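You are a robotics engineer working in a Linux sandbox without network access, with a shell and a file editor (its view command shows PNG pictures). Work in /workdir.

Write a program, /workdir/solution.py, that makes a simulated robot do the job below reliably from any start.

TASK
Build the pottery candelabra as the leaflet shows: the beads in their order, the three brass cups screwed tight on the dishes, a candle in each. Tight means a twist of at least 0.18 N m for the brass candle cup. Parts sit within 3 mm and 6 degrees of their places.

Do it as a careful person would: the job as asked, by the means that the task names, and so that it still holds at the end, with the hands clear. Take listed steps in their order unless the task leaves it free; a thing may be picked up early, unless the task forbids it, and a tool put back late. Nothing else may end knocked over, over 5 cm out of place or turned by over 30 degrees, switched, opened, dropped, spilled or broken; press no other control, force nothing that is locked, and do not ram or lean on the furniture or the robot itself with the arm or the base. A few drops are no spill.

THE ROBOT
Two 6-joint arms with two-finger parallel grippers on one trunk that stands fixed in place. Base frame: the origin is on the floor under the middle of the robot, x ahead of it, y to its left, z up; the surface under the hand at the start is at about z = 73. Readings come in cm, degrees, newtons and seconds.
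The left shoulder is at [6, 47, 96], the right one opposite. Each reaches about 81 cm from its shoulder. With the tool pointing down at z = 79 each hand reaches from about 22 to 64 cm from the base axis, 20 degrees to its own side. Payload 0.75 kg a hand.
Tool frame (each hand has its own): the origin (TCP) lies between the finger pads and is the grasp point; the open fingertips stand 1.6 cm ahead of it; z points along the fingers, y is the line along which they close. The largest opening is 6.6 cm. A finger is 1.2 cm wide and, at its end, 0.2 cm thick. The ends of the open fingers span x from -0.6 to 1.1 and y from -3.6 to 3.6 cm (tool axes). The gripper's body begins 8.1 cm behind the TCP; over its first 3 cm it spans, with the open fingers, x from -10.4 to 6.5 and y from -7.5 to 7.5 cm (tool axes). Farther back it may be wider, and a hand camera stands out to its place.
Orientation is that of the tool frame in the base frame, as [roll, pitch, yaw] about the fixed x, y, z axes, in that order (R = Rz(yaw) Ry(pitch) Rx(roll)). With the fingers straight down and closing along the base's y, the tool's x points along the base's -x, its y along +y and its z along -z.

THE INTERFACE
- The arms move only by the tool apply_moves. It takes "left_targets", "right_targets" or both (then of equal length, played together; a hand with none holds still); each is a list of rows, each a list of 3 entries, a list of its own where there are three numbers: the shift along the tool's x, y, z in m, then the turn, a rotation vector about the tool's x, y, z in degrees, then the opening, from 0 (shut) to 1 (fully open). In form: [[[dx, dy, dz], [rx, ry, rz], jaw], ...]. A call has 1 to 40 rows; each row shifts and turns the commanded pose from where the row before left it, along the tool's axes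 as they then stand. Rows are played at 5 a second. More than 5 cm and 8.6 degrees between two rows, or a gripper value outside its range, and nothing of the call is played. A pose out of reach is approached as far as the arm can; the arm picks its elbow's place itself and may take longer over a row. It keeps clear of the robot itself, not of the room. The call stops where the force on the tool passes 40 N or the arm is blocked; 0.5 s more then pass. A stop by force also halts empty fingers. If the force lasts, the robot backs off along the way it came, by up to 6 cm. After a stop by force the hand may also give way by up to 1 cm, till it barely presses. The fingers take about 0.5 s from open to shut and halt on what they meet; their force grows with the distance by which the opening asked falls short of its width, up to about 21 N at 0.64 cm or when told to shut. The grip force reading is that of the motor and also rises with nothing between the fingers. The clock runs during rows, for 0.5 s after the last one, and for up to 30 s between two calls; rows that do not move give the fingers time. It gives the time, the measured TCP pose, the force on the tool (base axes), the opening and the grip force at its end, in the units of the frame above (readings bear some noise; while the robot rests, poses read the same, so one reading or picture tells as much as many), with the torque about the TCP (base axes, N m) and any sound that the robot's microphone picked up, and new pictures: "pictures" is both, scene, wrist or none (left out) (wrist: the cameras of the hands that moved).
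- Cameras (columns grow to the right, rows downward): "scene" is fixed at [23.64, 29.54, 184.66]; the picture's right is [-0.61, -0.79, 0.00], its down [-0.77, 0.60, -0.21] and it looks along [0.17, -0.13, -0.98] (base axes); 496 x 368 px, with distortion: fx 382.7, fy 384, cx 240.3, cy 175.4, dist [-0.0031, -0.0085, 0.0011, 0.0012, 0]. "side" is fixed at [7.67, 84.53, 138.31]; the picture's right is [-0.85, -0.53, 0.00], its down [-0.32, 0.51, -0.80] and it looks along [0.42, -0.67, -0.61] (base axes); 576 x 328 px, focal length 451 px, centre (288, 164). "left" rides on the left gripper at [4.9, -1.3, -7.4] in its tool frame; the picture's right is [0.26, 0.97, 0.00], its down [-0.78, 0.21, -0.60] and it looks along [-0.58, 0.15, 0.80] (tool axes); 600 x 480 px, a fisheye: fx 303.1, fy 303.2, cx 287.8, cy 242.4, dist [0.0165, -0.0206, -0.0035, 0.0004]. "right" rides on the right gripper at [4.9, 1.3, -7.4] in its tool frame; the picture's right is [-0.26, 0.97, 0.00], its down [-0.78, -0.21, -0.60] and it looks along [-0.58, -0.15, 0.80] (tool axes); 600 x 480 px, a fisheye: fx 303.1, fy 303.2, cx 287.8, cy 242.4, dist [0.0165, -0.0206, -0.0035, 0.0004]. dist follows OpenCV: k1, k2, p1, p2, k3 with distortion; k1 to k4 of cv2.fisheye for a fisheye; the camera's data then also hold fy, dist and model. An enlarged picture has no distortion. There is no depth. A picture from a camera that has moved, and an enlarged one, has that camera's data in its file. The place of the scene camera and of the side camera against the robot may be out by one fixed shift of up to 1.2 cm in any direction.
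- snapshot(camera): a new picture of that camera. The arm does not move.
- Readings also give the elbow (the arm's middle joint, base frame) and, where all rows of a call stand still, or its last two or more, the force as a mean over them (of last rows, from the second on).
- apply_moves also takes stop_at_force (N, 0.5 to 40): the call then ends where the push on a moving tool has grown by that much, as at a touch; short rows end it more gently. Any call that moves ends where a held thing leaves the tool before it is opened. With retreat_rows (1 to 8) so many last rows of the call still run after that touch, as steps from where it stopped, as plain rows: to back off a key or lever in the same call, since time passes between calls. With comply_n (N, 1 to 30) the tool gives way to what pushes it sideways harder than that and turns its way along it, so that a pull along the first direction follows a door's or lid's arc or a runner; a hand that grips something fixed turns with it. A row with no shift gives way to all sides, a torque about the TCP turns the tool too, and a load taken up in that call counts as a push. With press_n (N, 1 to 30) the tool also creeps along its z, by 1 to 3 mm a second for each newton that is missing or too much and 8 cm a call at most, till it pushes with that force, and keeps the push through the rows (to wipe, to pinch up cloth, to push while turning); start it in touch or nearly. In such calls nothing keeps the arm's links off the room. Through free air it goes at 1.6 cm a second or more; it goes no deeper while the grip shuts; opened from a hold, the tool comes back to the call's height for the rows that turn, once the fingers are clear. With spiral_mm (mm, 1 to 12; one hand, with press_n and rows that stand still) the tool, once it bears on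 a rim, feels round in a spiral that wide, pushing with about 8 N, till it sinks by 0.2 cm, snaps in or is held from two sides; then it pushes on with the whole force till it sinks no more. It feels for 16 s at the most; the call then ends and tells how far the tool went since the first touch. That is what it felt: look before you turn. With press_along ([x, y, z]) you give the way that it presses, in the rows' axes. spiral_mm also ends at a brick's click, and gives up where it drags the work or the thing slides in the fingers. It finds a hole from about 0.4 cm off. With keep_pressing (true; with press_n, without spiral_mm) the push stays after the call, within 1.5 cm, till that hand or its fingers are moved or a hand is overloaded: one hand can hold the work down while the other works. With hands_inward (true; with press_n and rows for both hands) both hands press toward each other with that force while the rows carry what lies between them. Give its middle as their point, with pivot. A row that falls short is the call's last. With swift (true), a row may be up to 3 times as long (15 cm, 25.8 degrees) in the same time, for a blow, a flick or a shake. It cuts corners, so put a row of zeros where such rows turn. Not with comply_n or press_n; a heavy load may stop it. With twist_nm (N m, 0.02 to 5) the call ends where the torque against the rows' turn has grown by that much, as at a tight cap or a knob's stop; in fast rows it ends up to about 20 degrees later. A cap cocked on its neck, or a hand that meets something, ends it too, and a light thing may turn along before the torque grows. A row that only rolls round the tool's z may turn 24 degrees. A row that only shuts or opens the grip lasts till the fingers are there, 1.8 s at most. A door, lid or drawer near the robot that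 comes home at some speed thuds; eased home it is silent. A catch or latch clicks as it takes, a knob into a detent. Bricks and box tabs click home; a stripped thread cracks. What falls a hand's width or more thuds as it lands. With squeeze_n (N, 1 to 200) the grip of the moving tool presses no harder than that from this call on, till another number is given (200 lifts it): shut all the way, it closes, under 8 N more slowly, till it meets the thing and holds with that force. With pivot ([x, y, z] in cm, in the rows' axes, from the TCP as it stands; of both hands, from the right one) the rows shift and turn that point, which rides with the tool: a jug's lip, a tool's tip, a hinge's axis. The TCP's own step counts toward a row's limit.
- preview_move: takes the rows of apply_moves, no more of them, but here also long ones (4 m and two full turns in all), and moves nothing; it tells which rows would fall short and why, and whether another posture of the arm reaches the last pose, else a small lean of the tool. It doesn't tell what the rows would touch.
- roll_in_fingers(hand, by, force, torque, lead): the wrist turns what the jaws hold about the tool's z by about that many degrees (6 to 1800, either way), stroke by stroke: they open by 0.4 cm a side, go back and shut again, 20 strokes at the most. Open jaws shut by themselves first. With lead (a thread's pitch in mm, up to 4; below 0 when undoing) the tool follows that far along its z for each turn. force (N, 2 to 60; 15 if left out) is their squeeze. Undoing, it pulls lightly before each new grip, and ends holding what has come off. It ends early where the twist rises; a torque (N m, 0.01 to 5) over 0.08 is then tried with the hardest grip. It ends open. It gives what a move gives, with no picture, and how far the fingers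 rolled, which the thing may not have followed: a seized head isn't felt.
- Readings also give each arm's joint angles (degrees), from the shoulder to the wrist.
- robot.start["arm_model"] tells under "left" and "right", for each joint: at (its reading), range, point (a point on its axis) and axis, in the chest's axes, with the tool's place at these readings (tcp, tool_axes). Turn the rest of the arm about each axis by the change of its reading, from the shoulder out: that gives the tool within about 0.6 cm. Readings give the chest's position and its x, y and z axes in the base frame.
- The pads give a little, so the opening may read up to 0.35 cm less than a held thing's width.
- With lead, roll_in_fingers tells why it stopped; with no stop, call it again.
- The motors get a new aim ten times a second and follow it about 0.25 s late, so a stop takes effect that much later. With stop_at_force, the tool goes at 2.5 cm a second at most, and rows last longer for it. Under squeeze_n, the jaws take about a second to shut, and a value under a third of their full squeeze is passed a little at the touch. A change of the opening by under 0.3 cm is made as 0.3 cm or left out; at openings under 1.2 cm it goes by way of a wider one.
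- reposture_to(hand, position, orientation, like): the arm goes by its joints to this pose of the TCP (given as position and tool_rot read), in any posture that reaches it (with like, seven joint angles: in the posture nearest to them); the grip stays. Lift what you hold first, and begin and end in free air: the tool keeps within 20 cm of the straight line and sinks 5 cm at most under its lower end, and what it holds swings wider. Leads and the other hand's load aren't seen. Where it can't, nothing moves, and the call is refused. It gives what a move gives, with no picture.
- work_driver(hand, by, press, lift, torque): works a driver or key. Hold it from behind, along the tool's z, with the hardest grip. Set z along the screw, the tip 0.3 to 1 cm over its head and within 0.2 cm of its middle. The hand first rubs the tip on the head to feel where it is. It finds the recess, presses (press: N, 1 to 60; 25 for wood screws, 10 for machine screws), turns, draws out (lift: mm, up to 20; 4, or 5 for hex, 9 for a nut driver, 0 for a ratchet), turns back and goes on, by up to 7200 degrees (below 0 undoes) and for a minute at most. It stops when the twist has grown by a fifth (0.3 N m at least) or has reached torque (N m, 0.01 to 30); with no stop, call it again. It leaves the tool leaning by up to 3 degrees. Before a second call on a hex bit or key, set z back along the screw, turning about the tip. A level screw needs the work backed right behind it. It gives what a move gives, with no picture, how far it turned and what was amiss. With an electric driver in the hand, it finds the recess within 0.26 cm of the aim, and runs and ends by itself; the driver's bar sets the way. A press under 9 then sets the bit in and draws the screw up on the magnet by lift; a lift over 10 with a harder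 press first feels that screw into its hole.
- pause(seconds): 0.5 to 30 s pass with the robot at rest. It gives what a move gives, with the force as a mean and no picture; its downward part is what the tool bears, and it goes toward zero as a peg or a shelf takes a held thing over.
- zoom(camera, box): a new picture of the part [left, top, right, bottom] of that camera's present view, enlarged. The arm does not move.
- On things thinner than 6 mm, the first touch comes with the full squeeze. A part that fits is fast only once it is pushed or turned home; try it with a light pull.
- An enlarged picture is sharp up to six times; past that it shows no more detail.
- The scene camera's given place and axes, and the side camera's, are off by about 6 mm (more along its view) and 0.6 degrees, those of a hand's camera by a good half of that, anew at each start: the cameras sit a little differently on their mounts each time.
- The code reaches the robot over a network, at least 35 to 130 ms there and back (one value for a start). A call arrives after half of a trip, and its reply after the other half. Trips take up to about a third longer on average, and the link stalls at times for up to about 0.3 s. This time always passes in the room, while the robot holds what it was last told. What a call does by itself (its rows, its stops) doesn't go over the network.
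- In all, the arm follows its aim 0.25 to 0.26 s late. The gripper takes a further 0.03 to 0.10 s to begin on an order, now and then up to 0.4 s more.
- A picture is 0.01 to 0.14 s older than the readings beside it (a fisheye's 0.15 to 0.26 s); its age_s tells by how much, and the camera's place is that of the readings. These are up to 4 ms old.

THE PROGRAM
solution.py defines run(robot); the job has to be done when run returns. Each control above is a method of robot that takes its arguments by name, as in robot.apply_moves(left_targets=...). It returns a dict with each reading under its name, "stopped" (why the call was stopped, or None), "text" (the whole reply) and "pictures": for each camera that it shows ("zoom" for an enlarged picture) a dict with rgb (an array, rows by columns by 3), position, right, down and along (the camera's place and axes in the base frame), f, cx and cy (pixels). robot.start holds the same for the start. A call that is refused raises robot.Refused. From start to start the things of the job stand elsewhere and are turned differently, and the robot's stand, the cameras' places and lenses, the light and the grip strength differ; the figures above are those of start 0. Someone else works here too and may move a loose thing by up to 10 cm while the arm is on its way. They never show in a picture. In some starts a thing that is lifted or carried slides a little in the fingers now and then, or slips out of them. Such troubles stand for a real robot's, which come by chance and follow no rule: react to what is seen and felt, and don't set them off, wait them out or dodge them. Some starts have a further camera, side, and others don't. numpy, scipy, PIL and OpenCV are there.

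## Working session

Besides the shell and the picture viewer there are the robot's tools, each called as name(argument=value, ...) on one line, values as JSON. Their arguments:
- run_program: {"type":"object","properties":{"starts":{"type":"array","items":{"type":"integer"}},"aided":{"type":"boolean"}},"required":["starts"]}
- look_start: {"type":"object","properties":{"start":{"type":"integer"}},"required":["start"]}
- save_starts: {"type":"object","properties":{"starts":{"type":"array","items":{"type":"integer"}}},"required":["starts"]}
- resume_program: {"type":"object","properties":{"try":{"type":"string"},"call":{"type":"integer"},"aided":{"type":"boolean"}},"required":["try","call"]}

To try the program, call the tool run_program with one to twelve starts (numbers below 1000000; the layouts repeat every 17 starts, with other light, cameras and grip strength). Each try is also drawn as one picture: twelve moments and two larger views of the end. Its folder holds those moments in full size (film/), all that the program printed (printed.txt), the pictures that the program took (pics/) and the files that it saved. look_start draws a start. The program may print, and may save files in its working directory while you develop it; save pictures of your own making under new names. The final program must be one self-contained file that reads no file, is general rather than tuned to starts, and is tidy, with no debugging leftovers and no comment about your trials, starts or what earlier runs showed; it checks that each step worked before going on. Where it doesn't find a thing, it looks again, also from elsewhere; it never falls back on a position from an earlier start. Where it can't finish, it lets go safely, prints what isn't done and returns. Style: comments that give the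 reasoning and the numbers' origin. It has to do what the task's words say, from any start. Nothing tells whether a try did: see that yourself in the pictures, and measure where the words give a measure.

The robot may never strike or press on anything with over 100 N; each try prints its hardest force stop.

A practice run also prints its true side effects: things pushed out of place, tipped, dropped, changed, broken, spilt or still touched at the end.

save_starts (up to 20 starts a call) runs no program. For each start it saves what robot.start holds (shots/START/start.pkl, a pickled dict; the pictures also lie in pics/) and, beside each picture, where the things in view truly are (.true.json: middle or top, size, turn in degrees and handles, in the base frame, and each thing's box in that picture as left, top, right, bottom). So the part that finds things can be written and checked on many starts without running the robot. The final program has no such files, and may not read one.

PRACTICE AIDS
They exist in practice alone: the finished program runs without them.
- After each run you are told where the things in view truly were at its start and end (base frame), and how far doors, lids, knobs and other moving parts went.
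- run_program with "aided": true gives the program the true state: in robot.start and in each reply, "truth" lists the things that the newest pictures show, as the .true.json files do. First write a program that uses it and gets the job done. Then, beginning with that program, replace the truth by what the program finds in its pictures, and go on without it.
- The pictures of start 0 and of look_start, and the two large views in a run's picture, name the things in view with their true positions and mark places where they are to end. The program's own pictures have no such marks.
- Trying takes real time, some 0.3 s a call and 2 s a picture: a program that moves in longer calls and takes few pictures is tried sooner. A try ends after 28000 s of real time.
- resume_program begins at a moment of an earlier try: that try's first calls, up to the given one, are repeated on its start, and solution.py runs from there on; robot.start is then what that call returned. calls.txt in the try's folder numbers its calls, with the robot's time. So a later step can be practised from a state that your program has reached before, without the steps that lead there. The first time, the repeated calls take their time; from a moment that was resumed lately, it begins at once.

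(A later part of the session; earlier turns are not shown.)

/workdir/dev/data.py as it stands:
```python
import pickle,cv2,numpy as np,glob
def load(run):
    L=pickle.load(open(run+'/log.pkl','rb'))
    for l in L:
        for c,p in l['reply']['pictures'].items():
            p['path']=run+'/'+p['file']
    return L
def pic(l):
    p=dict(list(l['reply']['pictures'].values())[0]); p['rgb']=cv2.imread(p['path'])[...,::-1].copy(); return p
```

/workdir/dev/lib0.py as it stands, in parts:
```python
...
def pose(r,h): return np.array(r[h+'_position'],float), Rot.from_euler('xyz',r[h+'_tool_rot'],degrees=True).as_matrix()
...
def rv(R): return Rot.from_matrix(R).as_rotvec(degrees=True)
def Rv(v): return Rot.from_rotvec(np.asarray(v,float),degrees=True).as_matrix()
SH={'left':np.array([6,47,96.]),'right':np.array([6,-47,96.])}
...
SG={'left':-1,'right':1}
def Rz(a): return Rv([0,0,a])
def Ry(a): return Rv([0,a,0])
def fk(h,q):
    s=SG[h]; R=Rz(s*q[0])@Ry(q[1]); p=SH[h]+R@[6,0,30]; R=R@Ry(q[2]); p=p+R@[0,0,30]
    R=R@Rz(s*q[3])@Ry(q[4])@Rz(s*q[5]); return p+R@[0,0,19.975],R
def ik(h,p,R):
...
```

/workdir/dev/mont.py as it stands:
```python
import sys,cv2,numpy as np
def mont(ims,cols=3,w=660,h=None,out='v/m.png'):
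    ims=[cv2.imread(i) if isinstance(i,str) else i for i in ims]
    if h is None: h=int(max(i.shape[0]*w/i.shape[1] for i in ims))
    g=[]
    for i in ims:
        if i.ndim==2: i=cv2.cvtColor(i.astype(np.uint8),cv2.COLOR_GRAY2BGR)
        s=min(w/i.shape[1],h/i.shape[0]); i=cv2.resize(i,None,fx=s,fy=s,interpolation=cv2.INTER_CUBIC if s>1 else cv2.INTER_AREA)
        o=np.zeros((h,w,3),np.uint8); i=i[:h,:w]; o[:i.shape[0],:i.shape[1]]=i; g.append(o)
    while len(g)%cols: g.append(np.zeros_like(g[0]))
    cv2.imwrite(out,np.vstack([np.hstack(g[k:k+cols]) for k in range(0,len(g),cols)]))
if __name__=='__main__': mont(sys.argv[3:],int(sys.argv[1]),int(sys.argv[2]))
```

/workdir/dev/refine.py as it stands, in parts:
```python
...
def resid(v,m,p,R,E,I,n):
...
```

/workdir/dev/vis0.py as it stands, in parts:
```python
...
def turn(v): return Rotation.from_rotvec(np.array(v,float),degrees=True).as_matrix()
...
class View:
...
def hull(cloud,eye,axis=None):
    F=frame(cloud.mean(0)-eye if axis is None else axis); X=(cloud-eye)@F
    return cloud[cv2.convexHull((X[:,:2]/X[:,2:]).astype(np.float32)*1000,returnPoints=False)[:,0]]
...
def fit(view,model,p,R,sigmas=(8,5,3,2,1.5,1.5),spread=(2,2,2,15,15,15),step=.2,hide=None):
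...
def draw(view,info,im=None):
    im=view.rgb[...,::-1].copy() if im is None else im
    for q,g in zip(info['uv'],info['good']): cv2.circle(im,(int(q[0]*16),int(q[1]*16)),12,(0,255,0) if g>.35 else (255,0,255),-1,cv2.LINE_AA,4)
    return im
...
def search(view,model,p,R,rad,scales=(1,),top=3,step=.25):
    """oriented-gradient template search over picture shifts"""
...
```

View /workdir/start0/pics/000_scene.png

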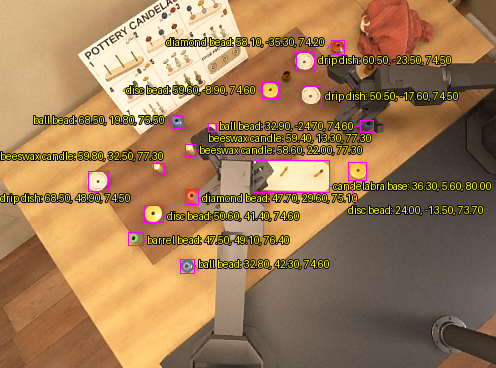

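```bash
cd /workdir; cat > dev/t7.py <<'E'
exec(open('dev/lib0.py').read())
from scipy.optimize import least_squares
ALL=pickle.load(open('dev/cal.pkl','rb'))
def axes(h,q):
    s=SG[h]; A=[];O=[]
    R=np.eye(3); p=SH[h].copy()
    A.append(s*R[:,2]);O.append(p); R=R@Rz(s*q[0])
    A.append(R[:,1]);O.append(p); R=R@Ry(q[1]); p=p+R@[6,0,30]
    A.append(R[:,1]);O.append(p); R=R@Ry(q[2]); p=p+R@[0,0,30]
    A.append(s*R[:,2]);O.append(p); R=R@Rz(s*q[3])
    A.append(R[:,1]);O.append(p); R=R@Ry(q[4])
    A.append(s*R[:,2]);O.append(p); R=R@Rz(s*q[5])
    return np.array(A),np.array(O),p+R@[0,0,19.975],R
def grav(h,q):
    A,O,p,R=axes(h,q); g=np.array([0,0,-9.81/100])
    pts=[(0.8,(O[1]+O[2])/2,1),(0.7,(O[2]+O[3])/2,2),(1.0,O[3]+R[:,2]*8,5)]
    return np.array([sum(m*np.cross(c-O[j],g)@A[j] for m,c,k in pts if k>=j) for j in range(6)])
def truepose(h,q,x,e,mode):
    dq=x[:6].copy()
    if 'g' in mode: dq=dq+x[6:12]*grav(h,q)
    if 's' in mode: dq=dq+x[12:18]*(q-[45,25,70,0,70,0])/50
    if 'e' in mode: dq=dq+x[18:24]*np.tanh(e/np.array([.1,.5,.5,.1,.2,.2]))
    return fk(h,q+dq)
for mode in ['','g','gs','gse']:
  print('MODE',mode)
  for run,(O,p0,R0) in ALL.items():
    D=[]
    for o in O:
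        if o['s']<.68: continue
        h=o['h']; r=o['l']['reply']; p,R=pose(r,h); q=ik(h,p,R)
        if o['l']['tag']!='rand' and o['l']['tag'] not in('j0+1','j3-1'): continue
        D.append((h,q,R.T@(o['p']-p),R.T@o['R'],o['l']['cmd']-q-[0,-1.7,-.8,0,0,0]))
    def res(x,prior=True):
        out=[]; pb=p0+x[:3]; Rb=Rv(x[3:6])@R0
        for h,q,pt,Rt,e in D:
            y=x[6:36] if h=='left' else x[36:66]
            p,R=truepose(h,q,y,e,mode); M=Rv(y[24:27]); c=np.array([4.9,0,-7.4])
            P=p+R@(c+y[27:30]+M@(pt-c)); RR=R@M@Rt
            out.append(np.r_[(P+RR@[0,0,6]-pb-Rb@[0,0,6])/.1,rv(RR@Rb.T)/.3])
        if not prior: return np.array(out)*[.1,.1,.1,.3,.3,.3]
        sg=np.r_[[3]*6,[.5,.5,.5,2,2,2],[1]*6,[.3]*6,[.5]*3,[.3]*3]
        return np.r_[np.ravel(out),x[:6]/[.1,.1,.1,1,1,1],x[6:36]/sg,x[36:]/sg]
    s=least_squares(res,np.zeros(66),loss='soft_l1'); r=res(s.x,False)
    print(run,len(D),'rms',np.sqrt((r**2).mean(0)),'base',s.x[:6])
    for y in (s.x[6:36],s.x[36:]): print('   off',y[:6],'g',y[6:12] if 'g' in mode else '','s',y[12:18] if 's' in mode else '','e',y[18:24] if 'e' in mode else '','cam',y[24:])
E
time python3 dev/t7.py
```

```text
MODE 
runs/007_start1 48 rms [0.1  0.08 0.16 0.32 0.8  0.26] base [-0.24  0.03 -0.    0.34  0.08  0.08]
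   off [-1.92 -0.23  0.04  4.94  1.64 -2.35] g  s  e  cam [ 0.06  0.07 -0.01  0.13  0.5  -0.38]
   off [ 0.64  0.5  -0.17 -1.97  0.61  1.26] g  s  e  cam [-0.19  0.07 -0.01 -0.12  0.21  0.01]
runs/007_start14 43 rms [0.08 0.07 0.18 0.5  0.33 0.28] base [ 0.39  0.23 -0.   -0.74 -1.4   0.71]
   off [-0.02 -0.7   1.14 -1.39 -1.31  4.02] g  s  e  cam [ 0.31 -0.12 -0.11  0.45  0.18 -0.11]
   off [-1.44 -0.94 -0.27  5.49 -0.51 -0.41] g  s  e  cam [-0.15  0.58 -0.08  0.43  0.64 -0.22]
runs/007_start16 47 rms [0.06 0.04 0.08 0.16 0.53 0.12] base [ 0.36  0.02  0.01 -0.31  0.17 -0.28]
   off [ 0.19  0.36 -0.13 -0.59 -0.7   1.59] g  s  e  cam [ 0.18  0.05 -0.04 -0.33  0.01  0.56]
   off [-1.46  0.42 -0.73  3.95  0.36  0.25] g  s  e  cam [-0.06  0.03  0.04  0.12 -0.19 -0.95]
MODE g
runs/007_start1 48 rms [0.1  0.08 0.15 0.31 0.8  0.26] base [-0.07  0.06 -0.02  0.31 -0.02  0.13]
   off [-2.04 -0.04  0.21  4.91  1.57 -2.41] g [-0.   -0.02 -0.07 -0.18  0.17  0.  ] s  e  cam [ 0.07  0.08 -0.01  0.12  0.5  -0.33]
   off [ 0.56  0.84 -1.2  -2.01  0.44  1.13] g [ 0.   -0.03  0.18 -0.23  0.96  0.  ] s  e  cam [-0.2   0.09 -0.01 -0.12  0.21  0.1 ]
runs/007_start14 43 rms [0.08 0.07 0.18 0.5  0.31 0.28] base [ 0.36  0.08  0.   -0.79 -1.39  0.67]
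   off [ 0.13 -0.7   1.02 -1.37 -1.25  4.12] g [ 0.    0.   -0.02 -0.62  0.35 -0.  ] s  e  cam [ 0.33 -0.11 -0.11  0.45  0.18 -0.03]
   off [-1.48 -1.57 -0.46  5.48 -0.43 -0.43] g [-0.    0.04  0.16  0.87 -0.55 -0.  ] s  e  cam [-0.16  0.56 -0.08  0.43  0.64 -0.2 ]
runs/007_start16 47 rms [0.06 0.04 0.08 0.15 0.53 0.12] base [ 0.29  0.    0.01 -0.31  0.19 -0.27]
   off [ 0.27 -0.09 -0.22 -0.61 -0.7   1.67] g [ 0.    0.03  0.05 -0.63  0.48 -0.  ] s  e  cam [ 0.19  0.07 -0.04 -0.33  0.01  0.7 ]
   off [-1.46 -0.59 -0.36  3.98  0.38  0.25] g [ 0.    0.07 -0.03  0.59  0.82  0.  ] s  e  cam [-0.04  0.06  0.04  0.11 -0.17 -0.66]
MODE gs
runs/007_start1 48 rms [0.1  0.07 0.15 0.31 0.79 0.22] base [-0.02  0.07 -0.01  0.29  0.03  0.11]
   off [-2.1  -0.4  -0.36  4.95  1.79 -2.51] g [-0.    0.03  0.02  0.12  0.33  0.  ] s [-0.12  0.24  0.45 -0.06  0.36 -0.14] e  cam [ 0.09  0.06 -0.01  0.13  0.51 -0.29]
   off [ 0.55 -0.74 -1.51 -1.98  0.97  1.06] g [ 0.    0.2   0.17  0.56 -0.52  0.  ] s [-0.57 -0.74  0.26 -0.56 -0.25 -0.15] e  cam [-0.2   0.09 -0.01 -0.12  0.21  0.04]
runs/007_start14 43 rms [0.08 0.06 0.19 0.49 0.3  0.26] base [ 0.26 -0.   -0.01 -0.69 -1.41  0.48]
   off [ 0.31 -1.12  0.9  -1.44 -1.18  4.13] g [ 0.    0.07 -0.01 -0.17  0.24  0.  ] s [-0.21 -0.26  0.07  0.24 -0.   -0.02] e  cam [ 0.31 -0.1  -0.11  0.45  0.17 -0.04]
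   off [-1.55  0.63  1.19  5.41 -1.78 -0.24] g [ 0.   -0.3   0.03  0.43  1.28 -0.  ] s [ 0.43  0.04 -1.13 -0.24 -0.17 -0.05] e  cam [-0.18  0.56 -0.07  0.41  0.64 -0.07]
runs/007_start16 47 rms [0.06 0.04 0.08 0.14 0.53 0.11] base [ 0.2   0.01  0.   -0.4   0.22 -0.21]
   off [ 0.31  0.79  0.76 -0.55 -1.17  1.75] g [ 0.   -0.1  -0.08 -0.32  1.19 -0.  ] s [-0.09  0.14 -0.4   0.3   0.08 -0.02] e  cam [ 0.19  0.06 -0.05 -0.33  0.01  0.64]
   off [-1.41 -1.45 -0.03  3.97  0.58  0.27] g [-0.    0.17 -0.12  0.28  0.29  0.  ] s [ 0.22 -0.46 -0.09 -0.35 -0.3  -0.03] e  cam [-0.02  0.07  0.04  0.11 -0.16 -0.63]
MODE gse
runs/007_start1 48 rms [0.09 0.07 0.15 0.31 0.78 0.19] base [-0.02  0.07 -0.02  0.28  0.02  0.13]
   off [-2.09 -0.22 -0.15  4.93  1.74 -2.41] g [ 0.    0.01 -0.03  0.02  0.36  0.  ] s [ 0.18  0.34  0.42  0.02  0.34 -0.04] e [-0.03 -0.04 -0.03  0.01 -0.01 -0.21] cam [ 0.09  0.04 -0.01  0.14  0.51 -0.3 ]
   off [ 0.53 -0.86 -1.4  -1.99  1.07  1.02] g [-0.    0.22  0.14  0.51 -0.96 -0.  ] s [-0.36 -0.84  0.23 -0.47 -0.29 -0.1 ] e [-0.02  0.02  0.04  0.03 -0.03 -0.1 ] cam [-0.21  0.1  -0.01 -0.12  0.22  0.03]
runs/007_start14 43 rms [0.08 0.06 0.18 0.48 0.31 0.25] base [ 0.27 -0.   -0.01 -0.71 -1.4   0.5 ]
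   off [ 0.29 -1.01  0.88 -1.41 -1.21  4.11] g [-0.    0.06  0.01 -0.06  0.23 -0.  ] s [-0.28 -0.24  0.04  0.24 -0.02 -0.08] e [ 0.01 -0.05 -0.   -0.01  0.    0.1 ] cam [ 0.31 -0.1  -0.11  0.44  0.17 -0.05]
   off [-1.5   0.72  1.17  5.41 -1.9  -0.25] g [-0.   -0.31  0.03  0.42  1.75  0.  ] s [ 0.27  0.02 -1.16 -0.26 -0.04 -0.01] e [ 0.02  0.01 -0.02 -0.02 -0.08 -0.08] cam [-0.19  0.56 -0.07  0.4   0.64 -0.07]
runs/007_start16 47 rms [0.06 0.04 0.08 0.14 0.53 0.1 ] base [ 0.21  0.01  0.01 -0.37  0.21 -0.21]
   off [ 0.31  0.91  0.83 -0.6  -1.12  1.79] g [ 0.   -0.11 -0.12 -0.24  1.18 -0.  ] s [ 0.03  0.19 -0.37  0.28  0.11  0.01] e [-0.02  0.   -0.03 -0.02 -0.04 -0.07] cam [ 0.19  0.06 -0.05 -0.33  0.02  0.62]
   off [-1.45 -1.5   0.04  4.02  0.53  0.22] g [ 0.    0.18 -0.12  0.23  0.41 -0.  ] s [ 0.26 -0.47 -0.12 -0.28 -0.29 -0.02] e [-0.01 -0.01  0.   -0.05 -0.01 -0.03] cam [-0.01  0.07  0.04  0.11 -0.16 -0.61]
real	4m56.707s
user	5m16.950s
sys	0m0.096s
```

```bash
cd /workdir; ls runs/007_start14 | grep rand | head -8; python3 - <<'E'
import sys,glob; sys.path.insert(0,'dev')
from mont import mont
import cv2
f=sorted(glob.glob('runs/007_start14/*left_rand*'))[:4]
mont([cv2.imread(i)[60:480,20:580] for i in f],2,900)
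E
```

```text
im_038_left_rand.png
im_039_left_rand.png
im_040_left_rand.png
im_041_left_rand.png
im_042_left_rand.png
im_043_left_rand.png
im_044_left_rand.png
im_045_left_rand.png
```

View /workdir/v/m.png

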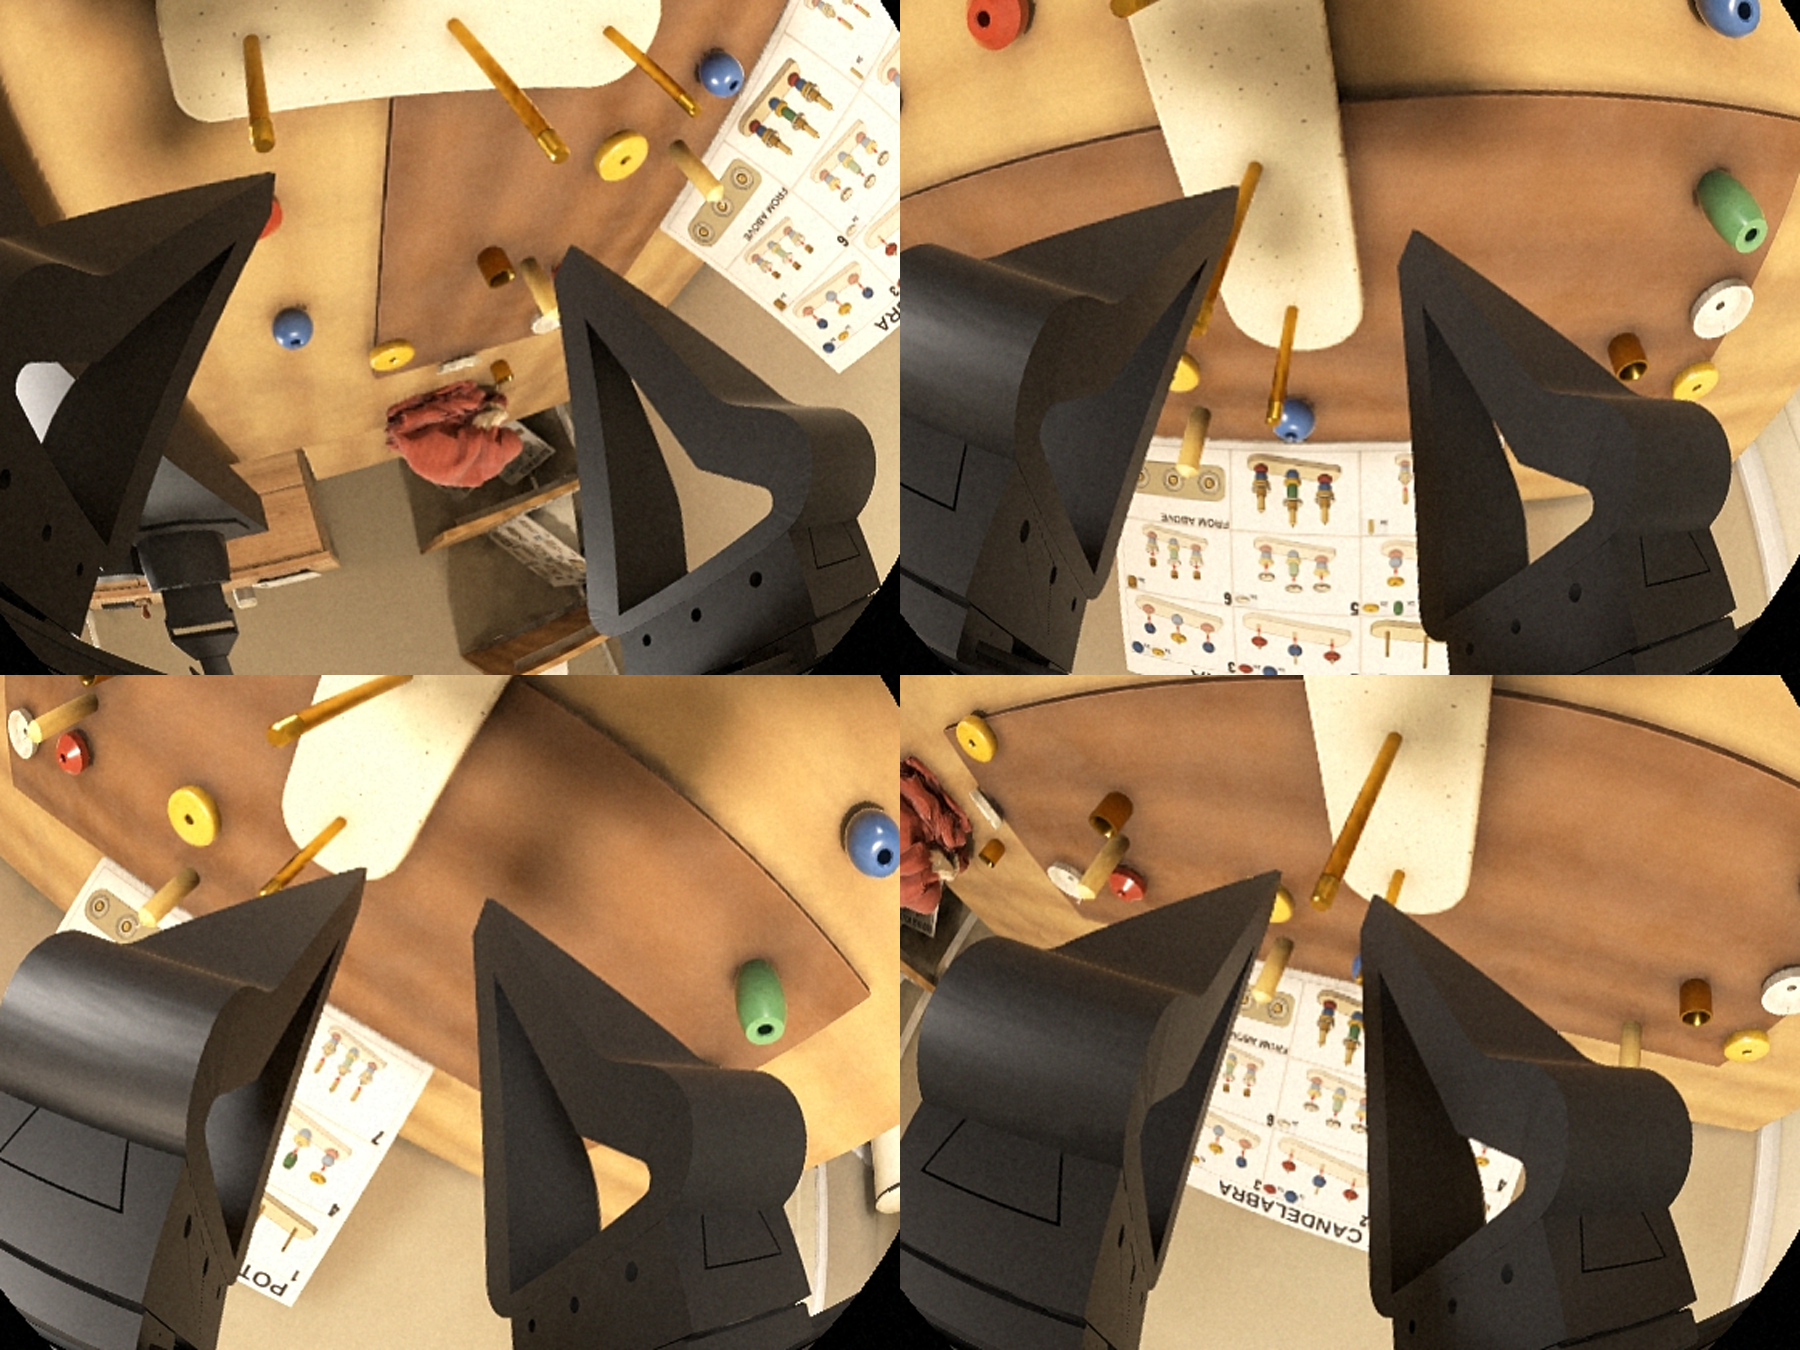

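```bash
cd /workdir; cat dev/refine.py; python3 - <<'E'
import pickle
s=pickle.load(open('shots/3/start.pkl','rb'))
print(s.keys()); print({k:v for k,v in s['pictures']['left'].items() if k!='rgb'}); print(s['arm_model']['left']); print(s['text'])
E
cat runs/007_start1/calls.txt | head -20; python3 - <<'E'
import sys; sys.path.insert(0,'/workdir/dev')
from data import *
L=load('/workdir/runs/007_start1'); print(L[14]['reply']['text']); print(L[0]['reply']['text'])
E
```

```text
import sys; sys.path.insert(0,'dev')
from vis0 import *; from data import *; from mont import mont
from scipy.spatial import cKDTree
np.set_printoptions(precision=3,suppress=True,linewidth=200)
def resid(v,m,p,R,E,I,n):
    out=np.zeros(len(E)); eye=(v.eye-p)@R
    for i,(sol,off) in enumerate(m):
        for j,loop in enumerate(sol.loops(eye-off)):
            k=I==i*20+j
            if not k.any(): continue
            P,T=resample(loop,.02); X=(P+off)@R.T+p; uv=v.project(X); idx=cKDTree(uv).query(E[k])[1]
            t=unit(v.project(X[idx]+T[idx]@R.T*.01)-uv[idx]); out[k]=((E[k]-uv[idx])*t[:,::-1]*[1,-1]).sum(1)
    return out
def refine(kind,O,P,iters=(4,3,2,1.5,1.5),prior=.1,step=.1):
    P=np.array(P,float); P0=P.copy()
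    for sg in iters:
        H=np.eye(len(P))/prior**2; g=(P0-P)/prior**2; m=model(kind,P); ms=[model(kind,P+e*.02) for e in np.eye(len(P))]; sc=[]
        for o in O:
            v=o['v']; p,R,s,info=fit(v,m,o['p'],o['R'],(sg*1.5,sg,sg),spread=o['spread'],step=step,hide=o.get('hide')); o['p'],o['R'],o['s'],o['info']=p,R,s,info; sc.append(s)
            E,I,n=info['e'],info['I'],info['n']; r=resid(v,m,p,R,E,I,n); w=(info['good']>0)*np.minimum(1,info['good']/np.maximum(np.exp(-.5*info['res']**2),1e-9))/(1+(r/(sg*.5))**2)**2
            J=[(r-resid(v,m,p+e*.02,R,E,I,n))/.02 for e in np.eye(3)]+[(r-resid(v,m,p,turn(e*.3)@R,E,I,n))/.3 for e in np.eye(3)]+[(r-resid(v,mm,p,R,E,I,n))/.02 for mm in ms]
            J=np.array(J).T; A=(J.T*w)@J; b=(J.T*w)@r; A[:6,:6]+=np.diag(1/np.array(o['spread'])**2.); K=A[6:,:6]@np.linalg.inv(A[:6,:6])
            H+=A[6:,6:]-K@A[:6,6:]; g+=b[6:]-K@b[:6]
        P=P+np.linalg.solve(H,g)
    print(kind,len(O),P,'score %.2f'%np.mean(sc),'sd',np.sqrt(np.diag(np.linalg.inv(H))))
    return P
if __name__=='__main__':
    obs=pickle.load(open('dev/obs.pkl','rb')); ims=[]
    PAR['drip']=[2.65,.2,.06,2.6,2.1,-.4,.46]; PAR['diamond'][0]=1.05
    for kind in ['drip','diamond','ball','barrel','disc','beeswax']:
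        O=[dict(v=View(pic(o[1])),p=o[2],R=np.eye(3),spread=(.5,.5,.5,.5,.5,.5) if o[6] else (1,1,1,5,5,5),t=o[5]) for o in obs if o[0]==kind]
        refine(kind,O,PAR[kind],(6,4,3,2,1.5,1.5))
        if kind=='drip':
            for o in O:
                v=o['v'];u=v.project(o['p']).astype(int); im=np.pad(draw(v,o['info']),((200,200),(200,200),(0,0))); ims.append(im[u[1]+70:u[1]+330,u[0]+70:u[0]+330].copy())
    mont(ims,6,260)
dict_keys(['stopped', 'text', 'time_s', 'left_position', 'left_tool_rot', 'left_wrist_force', 'left_moment', 'left_finger_gap', 'left_grasp_force', 'left_joint angles', 'left_elbow', 'right_position', 'right_tool_rot', 'right_wrist_force', 'right_moment', 'right_finger_gap', 'right_grasp_force', 'right_joint angles', 'right_elbow', 'chest position', 'chest axes', 'pictures', 'arm_model'])
{'position': array([ 26.35,  15.38, 115.62]), 'right': array([-0.2535,  0.9672,  0.018 ]), 'down': array([0.7835, 0.1944, 0.5903]), 'along': array([ 0.5674,  0.1638, -0.807 ]), 'f': 303.1, 'cx': 287.8, 'cy': 242.4, 'fy': 303.2, 'dist': array([ 0.0165, -0.0206, -0.0035,  0.0004]), 'model': 'fisheye', 'age_s': 0.2}
{'at': [50.26, 7.64, 0.0, 76.21, -0.05, 97.25, 50.04], 'range': [[-175.0, 175.0], [-104.0, 70.0], [0.0, 0.0], [2.0, 178.0], [-175.0, 175.0], [-105.0, 126.0], [-175.0, 175.0]], 'point': [[6.0, 47.0, -4.8], [6.0, 47.0, 0.0], [6.0, 47.0, 0.0], [12.32, 39.39, 28.94], [25.04, 24.1, 31.08], [31.39, 16.46, 32.15], [31.27, 16.62, 21.68]], 'axis': [[0.0, 0.0, -1.0], [0.7689, 0.6393, 0.0], [0.0, 0.0, 0.0], [0.7689, 0.6393, 0.0], [-0.6357, 0.7645, -0.1071], [0.7689, 0.6394, 0.0008], [0.0117, -0.0153, 0.9998]], 'slides': [False, False, False, False, False, False, False], 'tcp': [31.17, 16.76, 12.18], 'tool_axes': [[-0.9999, 0.0028, 0.0109], [0.003, 0.9999, 0.0153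], [-0.0109, 0.0153, -0.9998]]}
time_s: 0.0
left_position: [31.18, 16.75, 108.19]
left_tool_rot: [179.1, -0.6, 179.8]
left_wrist_force: [-0.4, 0.3, -0.8]
left_moment: [0.0, -0.03, -0.03]
left_finger_gap: 6.59
left_grasp_force: 0.0
left_joint angles: [50.3, 7.6, 0.0, 76.2, 0.0, 97.2, 50.0]
left_elbow: [12.3, 39.41, 124.9]
right_position: [33.38, -11.39, 98.97]
right_tool_rot: [-179.0, -0.7, -179.7]
right_wrist_force: [0.2, -0.4, -0.9]
right_moment: [-0.02, 0.0, 0.01]
right_finger_gap: 6.59
right_grasp_force: 0.1
right_joint angles: [52.4, 19.3, 0.0, 77.2, 0.0, 84.8, 52.1]
right_elbow: [15.49, -34.7, 122.3]
chest position: [0.0, 0.01, 95.99]
chest axes: [[1.0, 0.0, 0.0], [0.0, 1.0, 0.0], [0.0, 0.0, 1.0]]
1 1.9 s reposture_to
2 3.5 s reposture_to
3 3.6 s snapshot
4 3.7 s zoom
5 3.9 s zoom
6 4.0 s zoom
7 4.1 s zoom
8 4.3 s zoom
9 4.4 s zoom
10 4.6 s zoom
11 4.7 s zoom
12 4.8 s zoom
13 7.2 s reposture_to
14 8.3 s apply_moves
15 9.3 s apply_moves
16 10.4 s apply_moves
17 11.4 s apply_moves
18 12.5 s apply_moves
19 13.6 s apply_moves
20 14.7 s apply_moves
time_s: 9.3
left_position: [47.39, 4.01, 93.5]
left_tool_rot: [180.0, 8.3, 133.6]
left_wrist_force: [-2.0, 3.3, -0.3]
left_moment: [0.0, -0.02, -0.03]
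left_finger_gap: 6.6
left_grasp_force: 0.0
left_joint angles: [46.1, 50.4, 0.0, 34.3, 0.1, 87.0, -0.3]
left_elbow: [24.71, 27.61, 110.5]
right_position: [11.14, -20.04, 102.47]
right_tool_rot: [180.0, -1.1, -100.9]
right_wrist_force: [1.3, 1.8, 0.1]
right_moment: [-0.01, 0.0, -0.03]
right_finger_gap: 6.6
right_grasp_force: 0.1
right_joint angles: [79.2, -14.7, 0.0, 112.6, 0.0, 83.4, 0.0]
right_elbow: [5.6, -48.81, 126.51]
left joints allow a turn about the tool's z of: [170.0, -170.0]
chest position: [-0.0, -0.01, 96.0]
chest axes: [[1.0, 0.0, 0.0], [0.0, 1.0, 0.0], [0.0, 0.0, 1.0]]
time_s: 1.9
left_position: [11.1, 19.91, 102.55]
left_tool_rot: [179.9, -1.2, 101.2]
left_wrist_force: [1.0, -2.9, 0.8]
left_moment: [0.02, 0.02, 0.0]
left_finger_gap: 6.6
left_grasp_force: 0.1
left_joint angles: [79.4, -14.5, 0.0, 112.2, -0.1, 83.5, 0.6]
left_elbow: [5.7, 48.71, 126.51]
right_position: [35.49, -22.03, 101.9]
right_tool_rot: [-179.4, -0.9, -179.8]
right_wrist_force: [-0.6, 0.7, -0.2]
right_moment: [-0.02, -0.03, 0.04]
right_finger_gap: 6.6
right_grasp_force: 0.1
right_joint angles: [40.2, 6.3, 0.0, 90.0, 0.1, 84.9, 39.9]
right_elbow: [13.01, -41.0, 125.21]
chest position: [-0.0, -0.01, 96.0]
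chest axes: [[1.0, 0.0, 0.0], [0.0, 1.0, 0.0], [0.0, 0.0, 1.0]]
```

save_starts(starts=[102,103,104,105,106,107,108,109,110,111,112,113,114,115,116,117,118])

```text
shots/102: start.pkl, pics/000_scene.true.json, pics/000_right.true.json, pics/000_left.true.json, pics/000_side.true.json
shots/103: start.pkl, pics/000_scene.true.json, pics/000_right.true.json, pics/000_left.true.json, pics/000_side.true.json
shots/104: start.pkl, pics/000_scene.true.json, pics/000_right.true.json, pics/000_left.true.json, pics/000_side.true.json
shots/105: start.pkl, pics/000_scene.true.json, pics/000_right.true.json, pics/000_left.true.json, pics/000_side.true.json
shots/106: start.pkl, pics/000_scene.true.json, pics/000_right.true.json, pics/000_left.true.json, pics/000_side.true.json
shots/107: start.pkl, pics/000_scene.true.json, pics/000_right.true.json, pics/000_left.true.json, pics/000_side.true.json
shots/108: start.pkl, pics/000_scene.true.json, pics/000_right.true.json, pics/000_left.true.json, pics/000_side.true.json
shots/109: start.pkl, pics/000_scene.true.json, pics/000_right.true.json, pics/000_left.true.json, pics/000_side.true.json
shots/110: start.pkl, pics/000_scene.true.json, pics/000_right.true.json, pics/000_left.true.json, pics/000_side.true.json
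shots/111: start.pkl, pics/000_scene.true.json, pics/000_right.true.json, pics/000_left.true.json, pics/000_side.true.json
shots/112: start.pkl, pics/000_scene.true.json, pics/000_right.true.json, pics/000_left.true.json, pics/000_side.true.json
shots/113: start.pkl, pics/000_scene.true.json, pics/000_right.true.json, pics/000_left.true.json, pics/000_side.true.json
shots/114: start.pkl, pics/000_scene.true.json, pics/000_right.true.json, pics/000_left.true.json, pics/000_side.true.json
shots/115: start.pkl, pics/000_scene.true.json, pics/000_right.true.json, pics/000_left.true.json, pics/000_side.true.json
shots/116: start.pkl, pics/000_scene.true.json, pics/000_right.true.json, pics/000_left.true.json, pics/000_side.true.json
shots/117: start.pkl, pics/000_scene.true.json, pics/000_right.true.json, pics/000_left.true.json, pics/000_side.true.json
shots/118: start.pkl, pics/000_scene.true.json, pics/000_right.true.json, pics/000_left.true.json, pics/000_side.true.json
```

```bash
cd /workdir; python3 - <<'E'
import pickle,json,numpy as np
for k in range(17):
    out=[]
    for s in (k,102+k):
        T=json.load(open(f'shots/{s}/pics/000_scene.true.json'))['things']; S=pickle.load(open(f'shots/{s}/start.pkl','rb'))
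        b=T[0]; out.append((b['centre'],b['yaw'],b['tilt'],min(t['foot_top_z'][0] for t in T[1:]),S['chest position'],round(S['pictures']['left']['f'],1),S['left_finger_gap']))
    print(k,*out)
E
cat > dev/t8.py <<'E'
import sys; sys.path.insert(0,'dev')
exec(open('dev/lib0.py').read())
from refine import *
import vis0
class Wedge:
    def __init__(s,cloud): s.cloud=cloud
    def loops(s,eye): return [hull(s.cloud,eye)]
    def hides(s,P,eye,skip=0): return np.zeros(len(P),bool)
def fingers(P,gap):
    y0,wx,yi,yo,wo,zp,th,w0=P; m=[]
    for s in (1,-1):
        V=np.array([[x*w,s*(gap/2+y0+y),z] for x in (-1,1) for w,y,z in ((w0,0,1.6),(w0,th,1.6),(w0+(wx-w0)*(1.6-zp)/4.6,0,zp),(wx,yi,-3),(wo,yo,-3))])
        m.append((Wedge(V),np.zeros(3)))
    return m
O=[]
def add(p,r,h,name):
    tp,tR=pose(r,h); A=np.array([p['right'],p['down'],p['along']])@tR
    v=View(p,(p['position']-tp)@tR,A); O.append(dict(v=v,gap=r[h+'_finger_gap'],name=name+h,p=np.zeros(3),R=np.eye(3)))
for s in list(range(17))+list(range(102,119)):
    r=pickle.load(open(f'shots/{s}/start.pkl','rb'))
    for h in SH: add(r['pictures'][h],r,h,str(s))
for run in sorted(glob.glob('runs/007_*')):
    L=load(run)
    for h in SH:
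        for l in [l for l in L if l['tag']=='rand' and l['hand']==h][:8]: add(pic(l),l['reply'],h,run[-7:])
print(O[0]['v'].eye,O[0]['v'].axes,O[1]['v'].eye,O[1]['v'].axes,O[2]['v'].eye)
P=np.array([0.05,2.1,.3,1.9,2.0,0,.2,.6]); P0=P.copy()
hide=lambda X,uv:X[:,2]<-1.9
for it,sg in enumerate((8,5,3,2,1.5,1.5)):
    H=np.eye(len(P))/.3**2; g=(P0-P)/.3**2
    for o in O:
        v=o['v']; m=fingers(P,o['gap']); sp=np.array([.35,.35,.35,.3,.3,.3])
        if it==0:
            c=[fit(v,m,q,np.eye(3),(12,8,6,4,3),spread=sp,hide=hide) for s,q in search(v,m,np.zeros(3),np.eye(3),50,(.95,1,1.05),1)]; del v.G
            o['p']=max(c,key=lambda c:c[2])[0]
        p,R,s,info=fit(v,m,o['p'],np.eye(3),(sg*1.5,sg,sg),spread=sp,hide=hide,step=.1); o['p'],o['R'],o['s'],o['info']=p,R,s,info
        E,I,n=info['e'],info['I'],info['n']; r=resid(v,m,p,R,E,I,n); w=np.minimum(1,info['good']/np.maximum(np.exp(-.5*info['res']**2),1e-9))/(1+(r/(sg*.5))**2)**2*.3
        J=[(r-resid(v,m,p+e*.02,R,E,I,n))/.02 for e in np.eye(3)]+[(r-resid(v,m,p,turn(e*.3)@R,E,I,n))/.3 for e in np.eye(3)]+[(r-resid(v,fingers(P+e*.02,o['gap']),p,R,E,I,n))/.02 for e in np.eye(len(P))]
        J=np.array(J).T; A=(J.T*w)@J; b=(J.T*w)@r; A[:6,:6]+=np.diag(1/sp**2); b[:6]-=np.r_[p,rv(R)]/sp**2; K=A[6:,:6]@np.linalg.inv(A[:6,:6])
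        H+=A[6:,6:]-K@A[:6,6:]; g+=b[6:]-K@b[:6]
    P=P+np.linalg.solve(H,g); print(P,np.mean([o['s'] for o in O]),np.mean([o['p'] for o in O[:68]],0),np.std([o['p'] for o in O[:68]],0))
for o in O[68:]: print(o['name'],o['gap'],o['p'],rv(o['R']),'%.2f'%o['s'])
mont([draw(o['v'],o['info'])[100:330,100:500] for o in O[66:70]+O[76:80]],2,900)
E
time python3 dev/t8.py
```

```text
0 ([36.3, 5.6, 80.0], 51.0, 3, 73.0, [0.01, 0.01, 96.01], 303.1, 6.61) ([36.3, 5.6, 80.0], 51.0, 3, 73.0, [0.01, 0.0, 95.99], 303.1, 6.59)
1 ([49.8, 1.6, 80.3], -96.0, 0, 72.2, [-0.0, -0.01, 96.0], 303.1, 6.6) ([49.8, 1.6, 80.3], -96.0, 0, 72.2, [0.02, 0.0, 96.02], 303.1, 6.6)
2 ([48.0, 0.0, 80.3], -90.0, 0, 72.4, [-0.02, -0.01, 95.99], 303.1, 6.59) ([48.0, 0.0, 80.3], -90.0, 0, 72.4, [0.0, -0.01, 96.02], 303.1, 6.6)
3 ([44.1, 2.2, 80.2], -5.0, 1, 72.7, [0.0, 0.01, 95.99], 303.1, 6.59) ([44.1, 2.3, 80.2], -5.0, 1, 72.7, [0.02, 0.0, 96.0], 303.1, 6.6)
4 ([49.6, 2.6, 80.3], 177.0, 0, 73.0, [0.02, 0.0, 96.01], 303.1, 6.6) ([49.6, 2.6, 80.3], 177.0, 0, 73.0, [0.0, -0.0, 96.01], 303.1, 6.6)
5 ([41.5, 14.3, 80.1], -63.0, 4, 71.9, [-0.0, 0.01, 96.0], 303.1, 6.61) ([41.5, 14.3, 80.1], -63.0, 4, 71.9, [-0.01, -0.0, 95.99], 303.1, 6.6)
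6 ([48.0, 10.0, 80.3], -90.0, 0, 72.2, [0.01, 0.01, 95.99], 303.1, 6.59) ([48.0, 10.0, 80.3], -90.0, 0, 72.2, [0.0, 0.0, 95.99], 303.1, 6.6)
7 ([48.0, -10.0, 80.3], -90.0, 0, 72.0, [0.0, 0.01, 95.99], 303.1, 6.59) ([48.0, -10.0, 80.3], -90.0, 0, 72.0, [-0.01, -0.0, 95.99], 303.1, 6.6)
8 ([42.9, 6.9, 80.1], 166.0, 3, 73.0, [0.0, -0.01, 95.98], 303.1, 6.61) ([42.9, 6.9, 80.1], 166.0, 3, 73.0, [0.01, 0.01, 96.02], 303.1, 6.6)
9 ([34.5, 5.7, 79.9], -100.0, 3, 72.6, [0.0, 0.01, 96.0], 303.1, 6.61) ([34.5, 5.7, 79.9], -100.0, 3, 72.6, [-0.0, 0.0, 95.99], 303.1, 6.59)
10 ([43.2, -10.2, 80.3], 84.0, 0, 72.4, [0.01, 0.02, 96.0], 303.1, 6.59) ([43.2, -10.2, 80.3], 84.0, 0, 72.4, [0.0, 0.0, 95.99], 303.1, 6.6)
11 ([48.0, 0.0, 80.3], -90.0, 0, 72.5, [-0.02, 0.0, 95.99], 303.1, 6.6) ([48.0, 0.0, 80.3], -90.0, 0, 72.5, [-0.0, -0.01, 95.99], 303.1, 6.6)
12 ([41.0, 4.2, 80.0], -43.0, 3, 72.4, [0.0, -0.02, 96.0], 303.1, 6.6) ([41.0, 4.2, 80.0], -43.0, 3, 72.4, [-0.01, 0.01, 95.99], 303.1, 6.59)
13 ([46.3, 3.6, 80.3], 142.0, 0, 73.0, [0.0, -0.01, 96.0], 303.1, 6.59) ([46.3, 3.6, 80.3], 142.0, 0, 73.0, [-0.0, 0.01, 96.0], 303.1, 6.61)
14 ([41.1, 14.6, 80.2], 0.0, 1, 72.4, [-0.0, -0.0, 96.0], 303.1, 6.6) ([41.1, 14.6, 80.2], 0.0, 1, 72.4, [-0.0, -0.0, 95.99], 303.1, 6.59)
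15 ([50.1, -4.1, 80.3], -88.0, 0, 72.2, [-0.01, 0.0, 96.0], 303.1, 6.61) ([50.1, -4.1, 80.3], -88.0, 0, 72.2, [0.02, 0.0, 96.0], 303.1, 6.59)
16 ([43.5, 0.7, 80.3], -83.0, 0, 72.7, [0.01, -0.01, 96.0], 303.1, 6.6) ([43.5, 0.7, 80.3], -83.0, 0, 72.7, [0.02, -0.01, 96.01], 303.1, 6.6)
[ 4.914 -1.295 -7.393] [[ 0.256  0.967 -0.001]
 [-0.776  0.205 -0.597]
 [-0.577  0.154  0.802]] [ 4.877  1.35  -7.297] [[-0.256  0.967 -0.002]
 [-0.776 -0.207 -0.596]
 [-0.577 -0.151  0.803]] [ 4.846 -1.244 -7.417]
[0.123 2.058 0.254 1.921 1.791 0.436 0.198 0.624] 0.35218131640906425 [ 0.342 -0.042 -0.251] [0.3   0.248 0.518]
[0.12  2.084 0.292 1.956 1.72  0.941 0.224 0.651] 0.5498183852382712 [ 0.266 -0.042 -0.015] [0.3   0.242 0.555]
[0.123 2.095 0.32  2.013 1.688 1.144 0.244 0.662] 0.6845325590530529 [ 0.247 -0.045  0.031] [0.301 0.243 0.575]
[0.126 2.09  0.328 2.042 1.672 1.142 0.25  0.659] 0.7230599827560044 [ 0.223 -0.048  0.07 ] [0.302 0.246 0.583]
[0.13  2.087 0.331 2.077 1.659 1.192 0.263 0.657] 0.7313627276500952 [ 0.212 -0.048  0.099] [0.303 0.248 0.584]
[0.128 2.081 0.332 2.097 1.645 1.179 0.261 0.651] 0.7341144589305809 [ 0.199 -0.049  0.128] [0.304 0.25  0.582]
_start1left 6.6 [ 0.143 -0.422 -0.027] [ 0.076  0.152 -0.107] 0.84
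_start1left 3.81 [ 0.104 -0.396  0.094] [ 0.09  -0.001 -0.068] 0.83
_start1left 2.6 [ 0.063 -0.388  0.145] [0.035 0.005 0.031] 0.78
_start1left 2.01 [ 0.039 -0.376  0.222] [-0.032 -0.085  0.07 ] 0.80
_start1left 6.6 [ 0.096 -0.406  0.021] [ 0.043  0.191 -0.104] 0.84
_start1left 3.81 [ 0.105 -0.411  0.09 ] [ 0.056  0.115 -0.079] 0.79
_start1left 2.6 [ 0.039 -0.388  0.129] [-0.006  0.012  0.019] 0.80
_start1left 2.01 [ 0.037 -0.464  0.284] [-0.01  -0.146  0.053] 0.82
_start1right 6.6 [ 0.417 -0.263 -0.543] [ 0.204  0.16  -0.148] 0.81
_start1right 3.81 [ 0.38  -0.263 -0.504] [ 0.293 -0.109 -0.264] 0.79
_start1right 2.6 [ 0.352 -0.275 -0.457] [ 0.364 -0.076 -0.299] 0.75
_start1right 2.01 [ 0.265 -0.295 -0.136] [ 0.396 -0.248 -0.482] 0.73
_start1right 6.6 [ 0.372 -0.251 -0.576] [ 0.208  0.163 -0.127] 0.81
_start1right 3.81 [ 0.154 -0.205  0.203] [ 0.087 -0.01   0.362] 0.70
_start1right 2.6 [ 0.324 -0.279 -0.399] [ 0.345 -0.07  -0.328] 0.77
_start1right 2.01 [ 0.327 -0.252 -0.511] [ 0.159 -0.071 -0.105] 0.73
start14left 6.6 [-0.266 -0.091 -0.131] [-0.379  0.156  0.377] 0.84
start14left 3.8 [-0.648  0.033  1.038] [-0.219 -0.244  0.049] 0.61
start14left 2.6 [-0.318 -0.149 -0.008] [-0.447 -0.17   0.359] 0.81
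start14left 2.0 [-0.356 -0.154  0.033] [-0.491 -0.182  0.328] 0.78
start14left 6.55 [-0.236 -0.16  -0.19 ] [-0.327  0.093  0.352] 0.83
start14left 3.85 [-0.252 -0.208 -0.131] [-0.317 -0.042  0.323] 0.83
start14left 2.65 [-0.195 -0.098  1.555] [-0.358  0.004  0.293] 0.37
start14left 1.95 [-0.295 -0.102 -0.03 ] [-0.45  -0.113  0.32 ] 0.78
start14right 6.6 [-0.156 -0.671 -0.25 ] [ 0.231 -0.185 -0.17 ] 0.79
start14right 3.8 [-0.19  -0.66  -0.181] [ 0.4   -0.451 -0.235] 0.80
start14right 2.6 [-0.114 -0.618 -0.318] [ 0.21  -0.338 -0.117] 0.74
start14right 2.0 [-0.187 -0.634 -0.305] [ 0.157 -0.346 -0.062] 0.73
start14right 6.6 [-0.163 -0.641 -0.283] [ 0.26  -0.237 -0.093] 0.80
start14right 3.8 [-0.259 -0.634 -0.175] [ 0.311 -0.411 -0.188] 0.80
start14right 2.6 [-0.28  -0.637 -0.063] [ 0.372 -0.429 -0.4  ] 0.80
start14right 2.0 [-0.213 -0.741 -0.153] [ 0.341 -0.368 -0.167] 0.81
start16left 6.6 [ 0.57  -0.014 -0.877] [-0.156  0.242  0.071] 0.78
start16left 3.8 [-0.065  0.573  1.471] [-0.166 -0.042  0.264] 0.42
start16left 2.6 [ 0.53   0.071 -0.721] [-0.219 -0.029  0.196] 0.78
start16left 2.0 [ 0.524  0.056 -0.66 ] [-0.259 -0.12   0.323] 0.77
start16left 6.57 [ 0.596  0.032 -0.863] [-0.182  0.159  0.119] 0.78
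start16left 3.86 [ 0.357 -0.001 -0.23 ] [ 0.035  0.06  -0.393] 0.71
start16left 2.67 [0.227 0.043 0.039] [ 0.012  0.041 -0.276] 0.65
start16left 1.96 [ 0.522 -0.005 -0.71 ] [-0.228 -0.08   0.233] 0.77
start16right 6.6 [0.091 0.129 0.268] [0.093 0.243 0.003] 0.84
start16right 3.8 [0.063 0.127 0.336] [ 0.099 -0.019 -0.109] 0.81
start16right 2.6 [0.069 0.083 0.879] [ 0.144 -0.267 -0.037] 0.56
start16right 2.0 [0.055 0.145 0.414] [ 0.125 -0.166 -0.154] 0.79
start16right 6.6 [0.124 0.119 0.272] [ 0.092  0.213 -0.077] 0.85
start16right 3.8 [0.078 0.089 0.348] [ 0.157  0.057 -0.073] 0.83
start16right 2.6 [0.047 0.081 0.407] [ 0.183 -0.096 -0.209] 0.81
start16right 2.0 [0.062 0.066 0.463] [ 0.261 -0.128 -0.242] 0.77
real	0m46.494s
user	0m42.853s
sys	0m3.691s
```

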